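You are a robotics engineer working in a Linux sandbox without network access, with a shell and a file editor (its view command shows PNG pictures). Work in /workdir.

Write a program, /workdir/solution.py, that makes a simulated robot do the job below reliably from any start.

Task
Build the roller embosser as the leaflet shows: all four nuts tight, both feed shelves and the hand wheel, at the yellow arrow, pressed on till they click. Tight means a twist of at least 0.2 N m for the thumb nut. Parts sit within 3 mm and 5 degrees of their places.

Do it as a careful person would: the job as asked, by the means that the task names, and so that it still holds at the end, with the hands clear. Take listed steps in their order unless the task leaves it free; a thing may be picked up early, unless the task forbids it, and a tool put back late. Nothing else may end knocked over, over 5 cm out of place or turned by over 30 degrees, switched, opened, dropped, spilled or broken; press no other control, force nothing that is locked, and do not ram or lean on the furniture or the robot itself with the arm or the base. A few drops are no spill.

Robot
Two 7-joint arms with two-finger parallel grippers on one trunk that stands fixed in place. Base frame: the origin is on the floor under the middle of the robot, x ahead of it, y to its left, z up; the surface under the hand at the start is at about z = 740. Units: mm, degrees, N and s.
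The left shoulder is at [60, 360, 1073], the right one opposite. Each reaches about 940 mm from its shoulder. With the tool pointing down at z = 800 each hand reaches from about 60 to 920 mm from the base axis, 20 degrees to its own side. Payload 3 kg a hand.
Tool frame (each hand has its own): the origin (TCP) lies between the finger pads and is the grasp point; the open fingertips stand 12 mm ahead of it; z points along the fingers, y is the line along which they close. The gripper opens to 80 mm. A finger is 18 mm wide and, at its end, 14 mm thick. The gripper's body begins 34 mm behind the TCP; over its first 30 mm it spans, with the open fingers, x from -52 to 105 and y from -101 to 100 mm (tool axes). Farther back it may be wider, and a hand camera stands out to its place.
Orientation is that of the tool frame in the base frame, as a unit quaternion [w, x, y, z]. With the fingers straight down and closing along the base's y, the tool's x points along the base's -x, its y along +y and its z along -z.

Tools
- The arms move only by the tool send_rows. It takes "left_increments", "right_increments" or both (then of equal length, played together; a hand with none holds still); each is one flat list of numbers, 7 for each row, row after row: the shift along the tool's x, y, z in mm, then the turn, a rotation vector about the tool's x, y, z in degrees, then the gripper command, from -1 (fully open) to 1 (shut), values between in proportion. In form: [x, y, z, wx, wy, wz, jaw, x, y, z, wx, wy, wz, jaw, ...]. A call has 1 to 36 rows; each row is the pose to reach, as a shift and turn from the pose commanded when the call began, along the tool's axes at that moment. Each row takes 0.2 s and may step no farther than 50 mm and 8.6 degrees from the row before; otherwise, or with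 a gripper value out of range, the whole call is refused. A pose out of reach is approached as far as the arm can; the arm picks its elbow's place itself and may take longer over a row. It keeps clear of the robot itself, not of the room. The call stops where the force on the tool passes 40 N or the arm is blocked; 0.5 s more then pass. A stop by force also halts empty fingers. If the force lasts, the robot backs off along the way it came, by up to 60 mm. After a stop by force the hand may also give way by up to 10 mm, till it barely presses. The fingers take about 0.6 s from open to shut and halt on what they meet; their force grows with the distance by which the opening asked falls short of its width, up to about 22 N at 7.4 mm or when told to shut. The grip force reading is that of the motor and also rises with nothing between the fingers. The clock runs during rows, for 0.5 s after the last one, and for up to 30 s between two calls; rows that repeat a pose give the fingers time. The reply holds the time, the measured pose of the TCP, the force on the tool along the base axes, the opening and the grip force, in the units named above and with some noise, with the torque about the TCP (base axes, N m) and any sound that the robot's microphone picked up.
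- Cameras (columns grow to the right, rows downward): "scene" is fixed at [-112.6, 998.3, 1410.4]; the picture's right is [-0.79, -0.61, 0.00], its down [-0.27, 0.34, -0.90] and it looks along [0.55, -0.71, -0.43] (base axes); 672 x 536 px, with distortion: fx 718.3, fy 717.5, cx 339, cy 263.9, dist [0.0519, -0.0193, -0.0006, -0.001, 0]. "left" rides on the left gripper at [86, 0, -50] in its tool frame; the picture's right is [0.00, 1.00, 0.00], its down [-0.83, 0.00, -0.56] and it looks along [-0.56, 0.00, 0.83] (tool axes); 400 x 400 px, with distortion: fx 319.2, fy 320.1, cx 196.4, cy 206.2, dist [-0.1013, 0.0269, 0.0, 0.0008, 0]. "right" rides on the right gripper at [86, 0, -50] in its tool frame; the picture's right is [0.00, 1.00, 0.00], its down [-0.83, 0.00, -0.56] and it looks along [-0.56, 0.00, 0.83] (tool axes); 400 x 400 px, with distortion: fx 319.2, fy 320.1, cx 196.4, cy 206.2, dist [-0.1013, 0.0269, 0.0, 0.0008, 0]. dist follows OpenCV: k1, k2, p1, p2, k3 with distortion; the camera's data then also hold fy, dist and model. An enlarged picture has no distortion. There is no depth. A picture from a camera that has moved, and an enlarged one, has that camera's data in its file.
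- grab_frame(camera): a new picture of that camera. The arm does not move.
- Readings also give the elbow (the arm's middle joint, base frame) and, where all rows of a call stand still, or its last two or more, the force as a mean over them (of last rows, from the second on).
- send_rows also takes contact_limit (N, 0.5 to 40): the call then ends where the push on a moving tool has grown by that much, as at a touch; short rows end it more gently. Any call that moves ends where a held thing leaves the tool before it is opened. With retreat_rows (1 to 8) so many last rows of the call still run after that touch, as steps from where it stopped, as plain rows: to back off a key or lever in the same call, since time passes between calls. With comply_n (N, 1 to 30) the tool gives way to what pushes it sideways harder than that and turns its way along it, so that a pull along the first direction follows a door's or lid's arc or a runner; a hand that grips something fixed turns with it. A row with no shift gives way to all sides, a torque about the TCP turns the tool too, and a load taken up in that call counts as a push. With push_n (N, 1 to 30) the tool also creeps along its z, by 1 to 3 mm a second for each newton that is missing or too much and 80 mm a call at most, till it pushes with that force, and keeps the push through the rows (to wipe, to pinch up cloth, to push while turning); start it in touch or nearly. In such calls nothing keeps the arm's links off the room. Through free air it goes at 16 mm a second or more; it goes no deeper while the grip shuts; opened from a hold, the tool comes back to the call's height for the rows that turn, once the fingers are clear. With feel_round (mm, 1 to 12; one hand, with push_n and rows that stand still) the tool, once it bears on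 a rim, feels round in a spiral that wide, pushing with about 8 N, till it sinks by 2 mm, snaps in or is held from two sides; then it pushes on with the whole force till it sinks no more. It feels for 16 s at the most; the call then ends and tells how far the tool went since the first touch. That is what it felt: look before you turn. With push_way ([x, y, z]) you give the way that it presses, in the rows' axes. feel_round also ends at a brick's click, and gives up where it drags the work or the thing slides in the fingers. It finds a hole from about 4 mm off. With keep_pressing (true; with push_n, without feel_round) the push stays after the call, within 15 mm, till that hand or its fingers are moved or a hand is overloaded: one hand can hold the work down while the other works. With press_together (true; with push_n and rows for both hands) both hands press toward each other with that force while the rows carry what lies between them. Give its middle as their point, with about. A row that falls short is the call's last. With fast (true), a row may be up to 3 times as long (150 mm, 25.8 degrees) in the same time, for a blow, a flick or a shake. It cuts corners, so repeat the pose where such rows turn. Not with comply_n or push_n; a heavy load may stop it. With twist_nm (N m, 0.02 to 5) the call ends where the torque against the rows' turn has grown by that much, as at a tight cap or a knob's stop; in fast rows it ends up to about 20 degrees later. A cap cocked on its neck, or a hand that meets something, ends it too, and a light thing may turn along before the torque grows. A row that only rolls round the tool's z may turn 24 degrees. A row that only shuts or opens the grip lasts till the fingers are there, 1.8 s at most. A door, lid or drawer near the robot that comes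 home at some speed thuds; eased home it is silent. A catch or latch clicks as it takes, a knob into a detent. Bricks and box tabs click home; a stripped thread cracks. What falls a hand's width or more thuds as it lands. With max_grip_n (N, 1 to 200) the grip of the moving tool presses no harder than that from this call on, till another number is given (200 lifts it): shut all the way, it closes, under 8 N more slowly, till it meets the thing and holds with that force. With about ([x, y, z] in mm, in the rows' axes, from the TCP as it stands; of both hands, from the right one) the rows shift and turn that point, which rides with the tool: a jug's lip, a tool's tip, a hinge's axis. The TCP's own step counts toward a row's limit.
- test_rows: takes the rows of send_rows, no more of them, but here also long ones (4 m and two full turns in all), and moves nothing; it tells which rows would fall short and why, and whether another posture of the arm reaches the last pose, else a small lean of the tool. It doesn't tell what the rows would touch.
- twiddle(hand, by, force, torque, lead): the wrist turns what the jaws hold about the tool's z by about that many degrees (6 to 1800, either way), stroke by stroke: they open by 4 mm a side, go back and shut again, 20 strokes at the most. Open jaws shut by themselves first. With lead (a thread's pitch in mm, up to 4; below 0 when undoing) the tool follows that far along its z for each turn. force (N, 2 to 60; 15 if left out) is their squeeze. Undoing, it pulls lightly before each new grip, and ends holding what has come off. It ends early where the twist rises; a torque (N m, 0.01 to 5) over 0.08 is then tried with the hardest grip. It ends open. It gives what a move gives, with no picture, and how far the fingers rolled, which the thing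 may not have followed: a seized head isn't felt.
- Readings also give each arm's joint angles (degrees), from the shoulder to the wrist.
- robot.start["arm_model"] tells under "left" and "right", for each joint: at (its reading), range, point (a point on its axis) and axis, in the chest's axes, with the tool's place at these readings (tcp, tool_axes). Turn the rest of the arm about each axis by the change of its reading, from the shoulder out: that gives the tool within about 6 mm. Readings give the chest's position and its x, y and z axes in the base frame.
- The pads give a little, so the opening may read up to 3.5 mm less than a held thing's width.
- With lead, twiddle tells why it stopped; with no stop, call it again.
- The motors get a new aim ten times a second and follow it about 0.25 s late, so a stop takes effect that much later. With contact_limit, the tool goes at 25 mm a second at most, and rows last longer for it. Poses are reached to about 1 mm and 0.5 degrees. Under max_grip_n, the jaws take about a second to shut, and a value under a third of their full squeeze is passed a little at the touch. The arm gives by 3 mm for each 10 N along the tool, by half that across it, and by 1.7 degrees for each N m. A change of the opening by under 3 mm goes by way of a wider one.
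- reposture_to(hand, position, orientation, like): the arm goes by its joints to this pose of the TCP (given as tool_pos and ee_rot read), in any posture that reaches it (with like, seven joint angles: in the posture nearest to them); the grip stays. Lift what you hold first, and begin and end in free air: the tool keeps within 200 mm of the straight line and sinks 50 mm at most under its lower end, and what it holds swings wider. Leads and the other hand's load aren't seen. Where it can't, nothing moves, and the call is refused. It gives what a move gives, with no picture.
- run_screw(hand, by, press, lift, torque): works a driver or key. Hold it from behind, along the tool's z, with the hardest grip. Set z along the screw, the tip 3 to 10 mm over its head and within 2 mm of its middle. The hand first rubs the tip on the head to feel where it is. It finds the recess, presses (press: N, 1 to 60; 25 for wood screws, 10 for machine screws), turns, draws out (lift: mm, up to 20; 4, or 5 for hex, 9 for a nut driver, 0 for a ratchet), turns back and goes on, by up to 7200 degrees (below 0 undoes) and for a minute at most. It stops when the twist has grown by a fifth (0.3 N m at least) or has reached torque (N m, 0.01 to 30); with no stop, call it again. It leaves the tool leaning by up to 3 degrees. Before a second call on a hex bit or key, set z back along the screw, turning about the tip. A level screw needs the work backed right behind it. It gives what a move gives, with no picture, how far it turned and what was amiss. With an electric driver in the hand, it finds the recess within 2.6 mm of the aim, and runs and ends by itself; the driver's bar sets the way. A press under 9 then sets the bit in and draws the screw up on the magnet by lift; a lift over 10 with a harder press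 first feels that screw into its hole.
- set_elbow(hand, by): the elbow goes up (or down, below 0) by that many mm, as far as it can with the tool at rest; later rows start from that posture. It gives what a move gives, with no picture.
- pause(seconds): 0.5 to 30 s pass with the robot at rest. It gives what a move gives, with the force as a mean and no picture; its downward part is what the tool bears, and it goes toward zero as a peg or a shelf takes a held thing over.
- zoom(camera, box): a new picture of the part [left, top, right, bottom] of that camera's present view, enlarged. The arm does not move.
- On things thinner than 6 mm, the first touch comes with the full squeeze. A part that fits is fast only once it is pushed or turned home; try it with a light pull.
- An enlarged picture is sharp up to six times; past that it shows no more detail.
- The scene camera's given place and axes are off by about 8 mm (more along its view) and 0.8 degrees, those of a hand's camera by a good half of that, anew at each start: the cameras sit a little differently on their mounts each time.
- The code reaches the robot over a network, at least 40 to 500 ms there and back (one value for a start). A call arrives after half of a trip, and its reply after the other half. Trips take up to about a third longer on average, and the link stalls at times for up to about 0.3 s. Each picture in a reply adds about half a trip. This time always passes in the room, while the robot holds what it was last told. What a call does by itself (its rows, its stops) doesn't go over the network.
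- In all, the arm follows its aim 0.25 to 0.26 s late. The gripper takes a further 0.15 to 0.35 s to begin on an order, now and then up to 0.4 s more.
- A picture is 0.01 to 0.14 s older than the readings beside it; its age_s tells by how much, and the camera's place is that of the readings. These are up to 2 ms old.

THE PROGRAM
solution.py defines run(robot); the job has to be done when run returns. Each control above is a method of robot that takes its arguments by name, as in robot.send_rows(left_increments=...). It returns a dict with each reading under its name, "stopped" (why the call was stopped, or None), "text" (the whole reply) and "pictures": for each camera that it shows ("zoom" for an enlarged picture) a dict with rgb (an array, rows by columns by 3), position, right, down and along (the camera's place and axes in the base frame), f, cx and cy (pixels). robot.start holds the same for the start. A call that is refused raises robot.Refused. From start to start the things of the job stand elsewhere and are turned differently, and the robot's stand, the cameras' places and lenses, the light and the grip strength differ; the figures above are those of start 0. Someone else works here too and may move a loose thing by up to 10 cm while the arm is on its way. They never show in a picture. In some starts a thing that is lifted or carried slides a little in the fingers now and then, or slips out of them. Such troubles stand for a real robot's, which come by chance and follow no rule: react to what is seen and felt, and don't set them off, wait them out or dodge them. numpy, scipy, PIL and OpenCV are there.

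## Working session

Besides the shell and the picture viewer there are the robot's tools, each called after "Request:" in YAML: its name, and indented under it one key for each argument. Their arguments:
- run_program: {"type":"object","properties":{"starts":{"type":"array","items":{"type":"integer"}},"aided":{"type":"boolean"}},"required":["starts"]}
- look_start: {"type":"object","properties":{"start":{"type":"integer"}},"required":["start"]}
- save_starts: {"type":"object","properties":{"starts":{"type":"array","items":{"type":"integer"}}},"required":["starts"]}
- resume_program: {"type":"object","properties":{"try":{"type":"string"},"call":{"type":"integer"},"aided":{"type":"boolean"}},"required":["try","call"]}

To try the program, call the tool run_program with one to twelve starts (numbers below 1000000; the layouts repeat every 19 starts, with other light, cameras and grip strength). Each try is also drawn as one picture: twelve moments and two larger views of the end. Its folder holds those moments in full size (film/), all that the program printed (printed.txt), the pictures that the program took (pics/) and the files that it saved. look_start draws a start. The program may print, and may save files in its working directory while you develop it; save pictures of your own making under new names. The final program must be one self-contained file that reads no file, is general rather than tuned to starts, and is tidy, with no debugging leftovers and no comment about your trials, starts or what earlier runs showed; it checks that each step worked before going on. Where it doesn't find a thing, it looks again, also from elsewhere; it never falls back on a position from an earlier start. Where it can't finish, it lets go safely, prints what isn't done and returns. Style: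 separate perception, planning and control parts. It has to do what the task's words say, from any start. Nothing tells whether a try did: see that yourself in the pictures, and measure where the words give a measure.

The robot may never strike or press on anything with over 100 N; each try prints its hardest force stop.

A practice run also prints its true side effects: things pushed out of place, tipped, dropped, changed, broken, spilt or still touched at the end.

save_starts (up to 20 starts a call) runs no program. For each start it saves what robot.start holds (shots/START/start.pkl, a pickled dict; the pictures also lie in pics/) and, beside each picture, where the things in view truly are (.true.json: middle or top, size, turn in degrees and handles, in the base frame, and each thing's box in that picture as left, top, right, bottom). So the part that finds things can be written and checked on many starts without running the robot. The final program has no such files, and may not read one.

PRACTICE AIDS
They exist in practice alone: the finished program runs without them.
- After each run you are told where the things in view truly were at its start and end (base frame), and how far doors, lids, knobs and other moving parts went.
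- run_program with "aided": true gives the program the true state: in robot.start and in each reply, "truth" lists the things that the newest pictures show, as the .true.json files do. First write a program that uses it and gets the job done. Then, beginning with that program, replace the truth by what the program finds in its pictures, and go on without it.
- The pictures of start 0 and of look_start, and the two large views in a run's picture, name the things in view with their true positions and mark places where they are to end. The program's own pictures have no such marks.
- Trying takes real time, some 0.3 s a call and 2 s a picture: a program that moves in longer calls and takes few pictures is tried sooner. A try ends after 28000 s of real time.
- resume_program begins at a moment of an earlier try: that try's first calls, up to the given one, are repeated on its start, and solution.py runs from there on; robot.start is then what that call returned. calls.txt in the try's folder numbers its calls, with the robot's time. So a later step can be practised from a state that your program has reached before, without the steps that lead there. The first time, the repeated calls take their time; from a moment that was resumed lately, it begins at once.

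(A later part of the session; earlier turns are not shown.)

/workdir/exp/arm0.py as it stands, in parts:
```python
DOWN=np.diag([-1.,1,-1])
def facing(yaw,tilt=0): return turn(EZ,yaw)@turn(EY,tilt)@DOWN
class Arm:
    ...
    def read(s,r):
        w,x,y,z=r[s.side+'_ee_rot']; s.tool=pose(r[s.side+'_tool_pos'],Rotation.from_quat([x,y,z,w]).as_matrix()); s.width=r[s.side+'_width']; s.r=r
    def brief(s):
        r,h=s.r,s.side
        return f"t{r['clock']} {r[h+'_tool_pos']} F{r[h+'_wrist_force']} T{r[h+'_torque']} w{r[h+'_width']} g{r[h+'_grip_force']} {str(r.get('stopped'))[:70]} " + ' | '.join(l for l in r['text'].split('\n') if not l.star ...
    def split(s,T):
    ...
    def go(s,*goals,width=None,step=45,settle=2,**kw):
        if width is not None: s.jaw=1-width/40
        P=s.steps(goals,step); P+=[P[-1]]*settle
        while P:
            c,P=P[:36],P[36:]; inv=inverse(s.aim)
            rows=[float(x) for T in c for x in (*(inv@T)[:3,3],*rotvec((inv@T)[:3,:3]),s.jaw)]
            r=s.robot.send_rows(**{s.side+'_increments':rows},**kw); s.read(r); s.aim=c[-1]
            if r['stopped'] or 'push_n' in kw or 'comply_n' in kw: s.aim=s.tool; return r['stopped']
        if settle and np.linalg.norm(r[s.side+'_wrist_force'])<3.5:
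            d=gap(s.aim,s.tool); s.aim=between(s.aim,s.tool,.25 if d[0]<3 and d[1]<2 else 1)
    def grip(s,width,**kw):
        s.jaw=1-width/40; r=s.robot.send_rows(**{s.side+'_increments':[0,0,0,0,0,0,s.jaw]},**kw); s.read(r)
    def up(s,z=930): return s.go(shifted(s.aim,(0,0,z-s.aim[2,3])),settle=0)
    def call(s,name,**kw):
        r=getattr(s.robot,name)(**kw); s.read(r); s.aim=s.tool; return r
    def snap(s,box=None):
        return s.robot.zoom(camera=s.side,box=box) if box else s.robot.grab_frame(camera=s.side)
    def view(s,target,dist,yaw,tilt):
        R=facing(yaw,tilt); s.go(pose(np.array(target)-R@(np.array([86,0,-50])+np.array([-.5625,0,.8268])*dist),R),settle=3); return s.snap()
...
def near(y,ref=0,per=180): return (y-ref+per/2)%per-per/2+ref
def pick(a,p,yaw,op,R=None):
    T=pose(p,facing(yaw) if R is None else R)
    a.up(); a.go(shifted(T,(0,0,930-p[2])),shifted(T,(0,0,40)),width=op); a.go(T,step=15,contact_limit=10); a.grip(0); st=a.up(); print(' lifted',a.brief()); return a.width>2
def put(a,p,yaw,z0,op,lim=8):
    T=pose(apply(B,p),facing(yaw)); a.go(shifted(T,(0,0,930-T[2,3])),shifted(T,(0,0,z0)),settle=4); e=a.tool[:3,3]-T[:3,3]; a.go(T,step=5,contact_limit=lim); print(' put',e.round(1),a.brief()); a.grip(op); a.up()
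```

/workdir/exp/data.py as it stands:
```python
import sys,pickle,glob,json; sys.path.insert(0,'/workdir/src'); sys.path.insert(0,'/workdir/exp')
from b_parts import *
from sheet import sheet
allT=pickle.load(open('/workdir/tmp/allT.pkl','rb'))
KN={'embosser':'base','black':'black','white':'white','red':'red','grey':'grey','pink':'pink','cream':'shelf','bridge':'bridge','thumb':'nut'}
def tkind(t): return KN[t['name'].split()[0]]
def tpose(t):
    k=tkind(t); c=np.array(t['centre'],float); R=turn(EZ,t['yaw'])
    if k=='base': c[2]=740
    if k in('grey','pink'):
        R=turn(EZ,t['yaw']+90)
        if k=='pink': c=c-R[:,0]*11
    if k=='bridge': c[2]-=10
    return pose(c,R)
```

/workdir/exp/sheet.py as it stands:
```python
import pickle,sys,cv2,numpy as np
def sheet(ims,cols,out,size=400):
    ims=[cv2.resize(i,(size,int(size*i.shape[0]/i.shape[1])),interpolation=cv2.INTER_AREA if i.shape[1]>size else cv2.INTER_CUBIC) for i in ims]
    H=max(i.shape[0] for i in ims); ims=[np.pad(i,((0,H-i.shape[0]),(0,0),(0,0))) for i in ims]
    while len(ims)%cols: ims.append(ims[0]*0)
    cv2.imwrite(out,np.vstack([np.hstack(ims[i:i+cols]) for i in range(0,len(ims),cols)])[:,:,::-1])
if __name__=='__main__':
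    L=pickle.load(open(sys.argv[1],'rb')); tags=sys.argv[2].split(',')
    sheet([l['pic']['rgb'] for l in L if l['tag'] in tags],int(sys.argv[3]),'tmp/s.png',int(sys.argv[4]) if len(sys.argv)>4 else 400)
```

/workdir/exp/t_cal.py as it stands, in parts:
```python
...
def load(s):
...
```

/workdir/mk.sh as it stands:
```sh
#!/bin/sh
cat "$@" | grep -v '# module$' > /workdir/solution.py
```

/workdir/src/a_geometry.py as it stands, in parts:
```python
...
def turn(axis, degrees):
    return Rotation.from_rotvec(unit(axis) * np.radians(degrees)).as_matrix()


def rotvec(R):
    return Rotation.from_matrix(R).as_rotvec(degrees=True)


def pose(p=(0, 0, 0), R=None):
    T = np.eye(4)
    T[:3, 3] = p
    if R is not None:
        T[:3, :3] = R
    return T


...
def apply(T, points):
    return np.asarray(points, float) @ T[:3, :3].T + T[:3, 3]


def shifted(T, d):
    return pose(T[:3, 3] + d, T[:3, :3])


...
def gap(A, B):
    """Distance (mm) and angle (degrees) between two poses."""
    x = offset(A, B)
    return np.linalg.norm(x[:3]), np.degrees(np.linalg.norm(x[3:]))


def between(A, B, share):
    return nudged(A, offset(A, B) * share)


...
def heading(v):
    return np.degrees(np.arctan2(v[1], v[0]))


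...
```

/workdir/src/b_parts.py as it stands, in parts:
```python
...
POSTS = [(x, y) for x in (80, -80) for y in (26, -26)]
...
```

Request:
run_program:
  starts: [8]
  aided: true

```text
start 8: the program ran to its end; ended at 209 s after 110 calls; force stops 1, the hardest at 40 N; side effects: em nut1 is still touched; picture: runs/009_start8/film.png
truly, at the start (base frame, mm): embosser base middle [585.0, 14.0, 800.0], turned -89.0 degrees; black foot block middle [595.0, 249.0, 766.0], turned 79.0 degrees; white bearing block middle [681.0, 452.0, 755.0], turned 120.0 degrees; red pressure block middle [839.0, 331.0, 746.0], turned 80.0 degrees; black foot block middle [720.0, 247.0, 766.0], turned 13.0 degrees; white bearing block middle [730.0, 29.0, 755.0], turned 49.0 degrees; red pressure block middle [815.0, 246.0, 746.0], turned 35.0 degrees; grey rubber roller middle [459.0, -311.0, 767.0], turned -174.0 degrees; pink star roller middle [525.0, -315.0, 767.0], turned -174.0 degrees; bridge plate middle [690.0, -285.0, 762.0], turned -84.0 degrees; cream feed shelf middle [447.0, 386.0, 773.0], turned 28.0 degrees; cream feed shelf middle [583.0, 347.0, 781.0], turned 171.0 degrees; thumb nut middle [698.0, 162.0, 756.0], turned 112.0 degrees; thumb nut middle [648.0, 194.0, 756.0], turned -97.0 degrees; thumb nut middle [568.0, 172.0, 756.0], turned -87.0 degrees; thumb nut middle [504.0, 204.0, 756.0], turned 150.0 degrees
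truly, at the end (base frame, mm): embosser base middle [585.0, 14.0, 800.0], turned -89.0 degrees; black foot block middle [587.0, -67.0, 776.0], turned 91.0 degrees; white bearing block middle [586.0, -67.0, 809.0], turned 91.0 degrees; red pressure block middle [586.0, -66.0, 830.0], turned 92.0 degrees; black foot block middle [583.0, 93.0, 776.0], turned 91.0 degrees; white bearing block middle [583.0, 94.0, 809.0], turned 91.0 degrees; red pressure block middle [584.0, 94.0, 830.0], turned 91.0 degrees; grey rubber roller middle [585.0, 13.0, 788.0], turned -179.0 degrees; pink star roller middle [585.0, 1.0, 819.0], turned -179.0 degrees; bridge plate middle [659.0, -191.0, 762.0], turned -106.0 degrees; cream feed shelf middle [447.0, 386.0, 773.0], turned 28.0 degrees; cream feed shelf middle [583.0, 347.0, 781.0], turned 171.0 degrees; thumb nut middle [698.0, 163.0, 924.0], turned 112.0 degrees; thumb nut middle [648.0, 194.0, 756.0], turned -97.0 degrees; thumb nut middle [568.0, 172.0, 756.0], turned -87.0 degrees; thumb nut middle [504.0, 204.0, 756.0], turned 150.0 degrees
9.8 g21.0 None 
 put [ 0.3  0.1 45.1] t41.2 [583.9, 93.4, 830.6] F[-0.3, -0.2, -0.6] T[-0.04, -0.01, -0.02] w19.8 g21.1 None 
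 lifted t57.4 [458.0, -311.6, 929.6] F[-0.3, 0.5, -2.5] T[-0.01, 0.02, 0.01] w29.4 g21.1 None 
 put [-0.2 -0.4 29.6] t63.2 [585.2, 13.2, 791.0] F[-0.6, -0.9, 3.1] T[-0.03, 0.0, -0.04] w29.4 g20.6 None 
 lifted t81.1 [681.1, 452.9, 930.7] F[0.6, -0.9, -0.5] T[-0.02, 0.01, 0.0] w20.0 g20.9 None 
 put [ 1.3 -1.7 50.9] t86.3 [587.0, -68.8, 881.2] F[-0.9, 0.4, 2.0] T[0.04, 0.09, 0.0] w19.9 g21.2 stopped in row 2 (left hand): the force on the tool changed by as much 
 lifted t99.7 [731.2, 32.5, 928.2] F[-0.2, 0.0, -0.6] T[0.03, 0.02, -0.02] w19.8 g20.8 None 
 put [ 0.1  1.2 44.8] t104.1 [583.7, 94.5, 865.8] F[0.0, -0.8, 0.2] T[0.01, -0.02, -0.02] w19.8 g21.1 stopped in row 4 (left hand): the force on the tool changed by as much 
 lifted t119.5 [524.3, -302.1, 928.7] F[-0.5, 0.2, -2.0] T[0.0, 0.03, 0.01] w29.3 g21.2 None 
 put [-0.9  0.1 30.6] t125.3 [585.0, 13.3, 820.2] F[0.6, -0.4, 1.4] T[-0.01, -0.02, -0.04] w29.3 g20.9 None 
 lifted t143.8 [839.8, 333.1, 929.1] F[0.3, 0.4, -0.5] T[0.0, 0.02, 0.01] w19.9 g21.3 None 
 put [ 0.6 -0.9 30.1] t149.0 [586.6, -67.4, 874.0] F[-0.2, 1.4, 0.8] T[0.02, 0.02, 0.02] w19.9 g21.3 stopped in row 3 (left hand): the force on the tool changed by as much 
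 lifted t164.4 [814.2, 247.9, 930.0] F[1.2, -0.1, -0.9] T[-0.02, 0.03, -0.03] w19.7 g20.8 None 
 put [-0.4  0.7 30.2] t170.0 [583.2, 94.2, 845.8] F[-0.4, 0.1, 2.7] T[-0.06, 0.02, 0.0] w19.7 g21.0 None 
 lifted t185.2 [690.0, -283.2, 929.1] F[0.4, -0.1, -3.7] T[-0.01, 0.06, 0.03] w13.8 g20.5 None 
 put [  58.8 -168.9   75.7] t188.6 [639.7, -148.3, 926.3] F[0.1, 0.7, -3.4] T[0.01, -0.02, -0.01] w13.8 g21.6 None 
[('emboss', [585.0, 14.0, 800.0], -89.0), ('black ', [587.0, -67.0, 776.0], 91.0), ('white ', [586.0, -67.0, 809.0], 91.0), ('red pr', [586.0, -66.0, 830.0], 92.0), ('black ', [583.0, 93.0, 776.0], 91.0), ('white ', [583.0, 94.0, 809.0], 91.0), ('red pr', [584.0, 94.0, 830.0], 91.0), ('grey r', [585.0, 13.0, 788.0], -179.0), ('pink s', [585.0, 1.0, 819.0], -179.0), ('bridge', [659.0, -191.0, 762.0], -106.0), ('cream ', [447.0, 386.0, 773.0], 28.0), ('cream ', [583.0, 347.0, 781.0], 171.0), ('thumb ', [698.0, 162.0, 756.0], 112.0), ('thumb ', [648.0, 194.0, 756.0], -97.0), ('thumb ', [568.0, 172.0, 756.0], -87.0), ('thumb ', [504.0, 204.0, 756.0], 150.0)]
 lifted t209.2 [697.7, 162.6, 929.3] F[-1.1, 0.3, -1.1] T[-0.01, 0.02, -0.01] w24.7 g21.4 None
```

View /workdir/runs/009_start8/film.png

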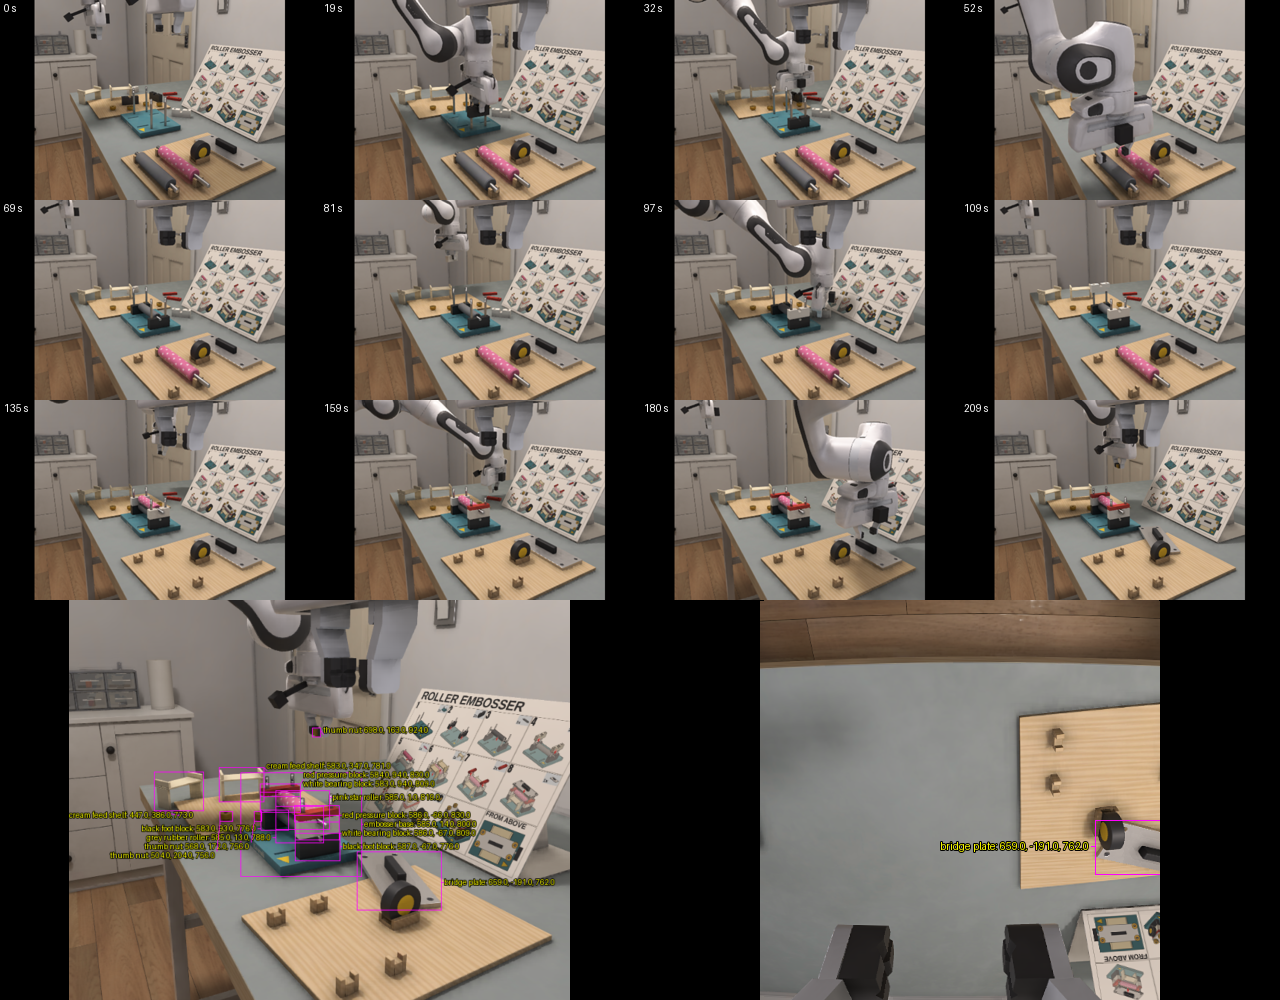

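```bash
cd /workdir && head -4 runs/009_start8/printed.txt; sed -n 88,110p runs/009_start8/calls.txt | tr '\n' ';'; cat exp/m_base.py; cat exp/fit0.py
```

```text
 lifted t12.9 [595.3, 249.6, 930.1] F[-1.1, 0.1, -0.5] T[-0.01, -0.02, 0.05] w20.0 g20.9 None 
 put [ 0.4  0.1 46.3] t19.3 [586.7, -66.4, 830.2] F[0.9, -0.3, 0.0] T[0.02, 0.0, -0.01] w20.0 g21.7 None 
 lifted t34.4 [719.2, 248.0, 930.1] F[0.1, -0.8, -2.1] T[-0.04, -0.01, 0.01] w19.8 g21.0 None 
 put [ 0.3  0.1 45.1] t41.2 [583.9, 93.4, 830.6] F[-0.3, -0.2, -0.6] T[-0.04, -0.01, -0.02] w19.8 g21.1 None 
88 171.2 s send_rows;89 172.2 s send_rows;90 175.0 s send_rows;91 176.4 s send_rows;92 180.2 s send_rows;93 182.8 s send_rows;94 183.8 s send_rows;95 185.2 s send_rows;96 186.6 s send_rows;97 187.6 s send_rows;98 188.6 s send_rows;99 189.8 s send_rows;100 190.7 s send_rows;101 194.3 s send_rows;102 194.4 s grab_frame;103 197.7 s send_rows;104 201.1 s send_rows;105 201.2 s grab_frame;106 202.0 s send_rows;107 204.2 s send_rows;108 206.8 s send_rows;109 207.8 s send_rows;110 209.2 s send_rows;from fit0 import *
L=pickle.load(open('/workdir/runs/005_start8/log.pkl','rb'))
def make(p):
    s=Shape(3.0); s.block((-100,100),(-75,75),(0,p['h']))
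    for a in(1,-1):
        for b in(1,-1):
            s.outline([(a*p['sx0'],b*p['sy0'],p['h']),(a*p['sx1'],b*p['sy0'],p['h']),(a*p['sx1'],b*p['sy1'],p['h']),(a*p['sx0'],b*p['sy1'],p['h'])])
            s.cylinder((a*p['px'],b*p['py'],0),EZ,p['pr'],(p['h'],p['ph']-4),rims=())
            s.circle(np.array((a*p['px'],b*p['py'],p['ph'])),EZ,p['tr'])
    s.outline([(p['ax0'],p['ay0'],p['h']+p['az']),(p['ax0'],p['ay1'],p['h']+p['az']),(p['ax1'],(p['ay0']+p['ay1'])/2,p['h']+p['az'])])
    return s
sh=dict(h=15,sx0=42.5,sx1=49.7,sy0=26.2,sy1=68,px=80,py=26,pr=4,ph=121,tr=3,ax0=66,ax1=92,ay0=-42,ay1=-64,az=0.1)
vs=[V(l['pic'],l['hand']) for l in L if l['tag']=='base']
M={'left':np.eye(4),'right':np.eye(4)}; X=[pose((585,14,740),turn(EZ,-89))]
bundle(make,sh,[],[(v,0) for v in vs],X,M,True,sigs=(12,12,8,8,6,5,4))
sh=bundle(make,sh,list(sh),[(v,0) for v in vs],X,M,True,sigs=(4,4,3,3,2,2,2,1.5,1.5,1.5,1.5))
for h in M: print(h,M[h][:3,3].round(2),rotvec(M[h][:3,:3]).round(2))
pickle.dump(M,open('/workdir/tmp/M8.pkl','wb'))
sheet([draw(v) for v in (vs[0],vs[2],vs[5],vs[10])],2,'/workdir/tmp/s.png',700)
for v in vs:
    Y=[X[0].copy()]; bundle(make,sh,[],[(v,0)],Y,M,sigs=(2,1.5,1.5),verbose=False,flat=(0,)); print(v.hand,(Y[0][:3,3]-X[0][:3,3]).round(2),rotvec(Y[0][:3,:3]@X[0][:3,:3].T).round(2))
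import sys,pickle; sys.path.insert(0,'/workdir/src'); sys.path.insert(0,'/workdir/exp')
from a_geometry import *
from sheet import sheet
class V:
    def __init__(s,pic,hand=None):
        s.rgb=pic['rgb']; s.T0=pose(pic['position'],Rotation.from_matrix(np.c_[pic['right'],pic['down'],pic['along']]).as_matrix()); s.f=pic['f']; s.c=np.array([pic['cx'],pic['cy']]); s.hand=hand
        im=cv2.GaussianBlur(s.rgb.astype(np.float32),(0,0),0.8)
        s.gx=cv2.Sobel(im,-1,1,0)/8; s.gy=cv2.Sobel(im,-1,0,1)/8
    def proj(s,T,P):
        q=apply(inverse(T),P); return q[:,:2]/q[:,2:]*s.f+s.c
    def search(s,u,n,r,sig):
        t=np.arange(-r,r+.01,.5); X=(u[:,None]+t[None,:,None]*n[:,None]).astype(np.float32)
        gx=cv2.remap(s.gx,X[...,0],X[...,1],cv2.INTER_LINEAR); gy=cv2.remap(s.gy,X[...,0],X[...,1],cv2.INTER_LINEAR)
        gn=np.linalg.norm(gx*n[:,0,None,None]+gy*n[:,1,None,None],axis=2); gt=np.linalg.norm(-gx*n[:,1,None,None]+gy*n[:,0,None,None],axis=2)
        pk=np.zeros_like(gn,bool); pk[:,1:-1]=(gn[:,1:-1]>=gn[:,:-2])&(gn[:,1:-1]>gn[:,2:]); pk&=gn>2*gt
        sc=pk*(gn/(gn+6))*np.exp(-t**2/2/sig**2); k=sc.argmax(1).clip(1,len(t)-2); i=np.arange(len(u))
        a,b,c=gn[i,k-1],gn[i,k],gn[i,k+1]; d=(a-c)/np.minimum(2*(a+c-2*b),-1e-6)
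        return t[k]+.5*d.clip(-1,1),(sc[i,k]>0)*(b*b/(b*b+16))
def bundle(make,shape,free,obs,poses,mounts,free_mount=False,flat=(),sigs=(12,8,5,4,3,2,2,1.5,1.5,1.5),verbose=True):
    """obs: list of (view, pose index)."""
    shape=dict(shape); hands=list(mounts)
    for sig in sigs:
        S=make(shape); dS=[]
        for k in free: q=dict(shape); q[k]+=1e-4; dS.append(make(q))
        nP=len(free)+6*len(poses)+6*len(hands); H=np.eye(nP)*1e-3; g=np.zeros(nP); allr=[]
        for v,j in obs:
            C=v.T0@mounts[v.hand]; X=poses[j]; eye=apply(inverse(X),C[:3,3])
            P,Tn=S.edges(eye); ok=np.ones(len(P),bool)
            for so in S.solids: ok&=~so.hides(eye,P)
            u=v.proj(C,apply(X,P)); ok&=(u>3).all(1)&(u<396).all(1)
            P,Tn,u=P[ok],Tn[ok],u[ok]; t=unit(v.proj(C,apply(X,P+.01*Tn))-u); n=np.c_[-t[:,1],t[:,0]]
            r,w=v.search(u,n,max(3,2*sig),sig); w=w/(1+(r/(sig/2))**2); J=np.zeros((len(P),nP))
            for i,s2 in enumerate(dS):
                P2=s2.edges(eye)[0]
                if len(P2)==len(ok): J[:,i]=((v.proj(C,apply(X,P2[ok]))-u)*n).sum(1)/1e-4
            for i in range(6):
                e=np.zeros(6); e[i]=1e-5
                if not(j in flat and i in(3,4)): J[:,len(free)+6*j+i]=((v.proj(C,apply(nudged(X,e),P))-u)*n).sum(1)/1e-5
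                if free_mount: J[:,len(free)+6*len(poses)+6*hands.index(v.hand)+i]=((v.proj(v.T0@nudged(mounts[v.hand],e),apply(X,P))-u)*n).sum(1)/1e-5
            H+=J.T@(J*w[:,None]); g+=J.T@(w*r); allr.append((r,w)); v.dbg=(u,n,r,w)
        x=np.linalg.solve(H,g)
        for i,k in enumerate(free): shape[k]+=np.clip(x[i],-1,1)
        for j in range(len(poses)): poses[j]=nudged(poses[j],x[len(free)+6*j:][:6])
        for i,h in enumerate(hands): mounts[h]=nudged(mounts[h],x[len(free)+6*len(poses)+6*i:][:6])
    if verbose:
        print('rms',np.round([np.sqrt((w*r*r).sum()/w.sum()) for r,w in allr],2),'w',np.round([w.mean() for r,w in allr],2))
        print({k:round(float(shape[k]),2) for k in free})
        for X in poses: print(X[:3,3].round(2),rotvec(X[:3,:3]).round(2))
    return shape
def draw(v,z=2):
    im=cv2.resize(v.rgb,None,fx=z,fy=z,interpolation=cv2.INTER_CUBIC); u,n,r,w=v.dbg
    for p,ww in zip(u,w): cv2.circle(im,tuple(int(round(((x+.5)*z-.5)*8)) for x in p),8,(0,255,0) if ww>.3 else (255,0,0),-1,cv2.LINE_AA,3)
    return im
```

```bash
cd /workdir/exp && cp ../tmp/M8.pkl /tmp/M8.bak && python m_base.py 2>&1 | head -8 | cut -c1-300; cd .. && cat > exp/m2.py <<'E'
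def run(robot):
    L,R=Arm(robot,'left'),Arm(robot,'right'); print(L.brief(),R.brief(),robot.start['right_joint angles'])
    T=pose(apply(B,(0,0,114)),facing(-89.07)); st=R.go(shifted(T,(0,0,930-T[2,3])),step=25); print(st,R.brief(),R.r['right_joint angles'],R.r['right_elbow'],R.r['left_tool_pos'],R.r['left_wrist_force'])
    robot.grab_frame(camera='scene'); R.snap()
E
./mk.sh src/a_geometry.py exp/arm0.py exp/m2.py
```

```text
rms [0.77 0.66 0.66 1.19 0.85 0.77 0.85 0.72 0.77 0.77 1.03 0.92 0.75 0.88] w [0.77 0.81 0.82 0.69 0.77 0.78 0.78 0.77 0.74 0.8  0.7  0.73 0.78 0.75]
{}
[584.64  13.25 741.27] [ -0.15  -0.   -89.06]
rms [0.38 0.27 0.32 0.62 0.4  0.28 0.26 0.28 0.33 0.57 0.69 0.61 0.27 0.27] w [0.71 0.82 0.78 0.52 0.72 0.77 0.83 0.76 0.71 0.58 0.48 0.53 0.77 0.79]
{'h': 16.26, 'sx0': 41.99, 'sx1': 49.89, 'sy0': 22.03, 'sy1': 63.99, 'px': 80.05, 'py': 25.97, 'pr': 3.88, 'ph': 119.51, 'tr': 2.95, 'ax0': 65.93, 'ax1': 94.32, 'ay0': -46.04, 'ay1': -68.24, 'az': 0.65}
[584.91  13.39 740.88] [-9.000e-02 -1.000e-02 -8.907e+01]
left [-0.37  2.96  4.38] [-0.06 -0.05 -0.25]
right [ 2.37 -3.07  5.93] [-0.21  0.18  0.35]
```

Request:
resume_program:
  try: "009_start8"
  call: 95
  aided: true

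```text
start 8: the program ran to its end; ended at 188 s after 3 calls; force stops 0; side effects: em bridge is still touched; picture: runs/010_start8/film.png
truly, at the start (base frame, mm): embosser base middle [585.0, 14.0, 800.0], turned -89.0 degrees; black foot block middle [595.0, 249.0, 766.0], turned 79.0 degrees; white bearing block middle [681.0, 452.0, 755.0], turned 120.0 degrees; red pressure block middle [839.0, 331.0, 746.0], turned 80.0 degrees; black foot block middle [720.0, 247.0, 766.0], turned 13.0 degrees; white bearing block middle [730.0, 29.0, 755.0], turned 49.0 degrees; red pressure block middle [815.0, 246.0, 746.0], turned 35.0 degrees; grey rubber roller middle [459.0, -311.0, 767.0], turned -174.0 degrees; pink star roller middle [525.0, -315.0, 767.0], turned -174.0 degrees; bridge plate middle [690.0, -285.0, 762.0], turned -84.0 degrees; cream feed shelf middle [447.0, 386.0, 773.0], turned 28.0 degrees; cream feed shelf middle [583.0, 347.0, 781.0], turned 171.0 degrees; thumb nut middle [698.0, 162.0, 756.0], turned 112.0 degrees; thumb nut middle [648.0, 194.0, 756.0], turned -97.0 degrees; thumb nut middle [568.0, 172.0, 756.0], turned -87.0 degrees; thumb nut middle [504.0, 204.0, 756.0], turned 150.0 degrees
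truly, at the end (base frame, mm): embosser base middle [585.0, 14.0, 800.0], turned -89.0 degrees; black foot block middle [587.0, -67.0, 776.0], turned 91.0 degrees; white bearing block middle [587.0, -66.0, 809.0], turned 90.0 degrees; red pressure block middle [590.0, -65.0, 867.0], turned 91.0 degrees; black foot block middle [583.0, 94.0, 776.0], turned 91.0 degrees; white bearing block middle [584.0, 94.0, 809.0], turned 91.0 degrees; red pressure block middle [586.0, 141.0, 754.0], turned 90.0 degrees; grey rubber roller middle [585.0, 13.0, 788.0], turned -179.0 degrees; pink star roller middle [586.0, 2.0, 819.0], turned -179.0 degrees; bridge plate middle [644.0, -155.0, 924.0], turned -86.0 degrees; cream feed shelf middle [447.0, 386.0, 773.0], turned 28.0 degrees; cream feed shelf middle [583.0, 347.0, 781.0], turned 171.0 degrees; thumb nut middle [698.0, 162.0, 756.0], turned 112.0 degrees; thumb nut middle [648.0, 194.0, 756.0], turned -97.0 degrees; thumb nut middle [568.0, 172.0, 756.0], turned -87.0 degrees; thumb nut middle [504.0, 204.0, 756.0], turned 150.0 degrees
t185.8 [400.7, 521.3, 1111.1] F[-0.6, 0.3, -0.7] T[0.02, 0.0, 0.0] w29.4 g0.0 None  t185.8 [690.3, -285.8, 930.0] F[-0.5, 0.2, -2.9] T[-0.02, 0.02, 0.03] w13.8 g21.2 None  [141.8, -35.4, -129.1, 105.7, -33.8, 55.2, 112.1]
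None t187.6 [644.5, -157.8, 931.3] F[-0.6, 0.5, -2.8] T[-0.01, 0.0, 0.0] w13.8 g20.8 None  [163.7, -26.6, -141.8, 110.6, -21.2, 49.9, 118.8] [268.1, -367.7, 1325.6] [400.8, 521.6, 1111.0] [-0.3, 0.4, -0.6]
```

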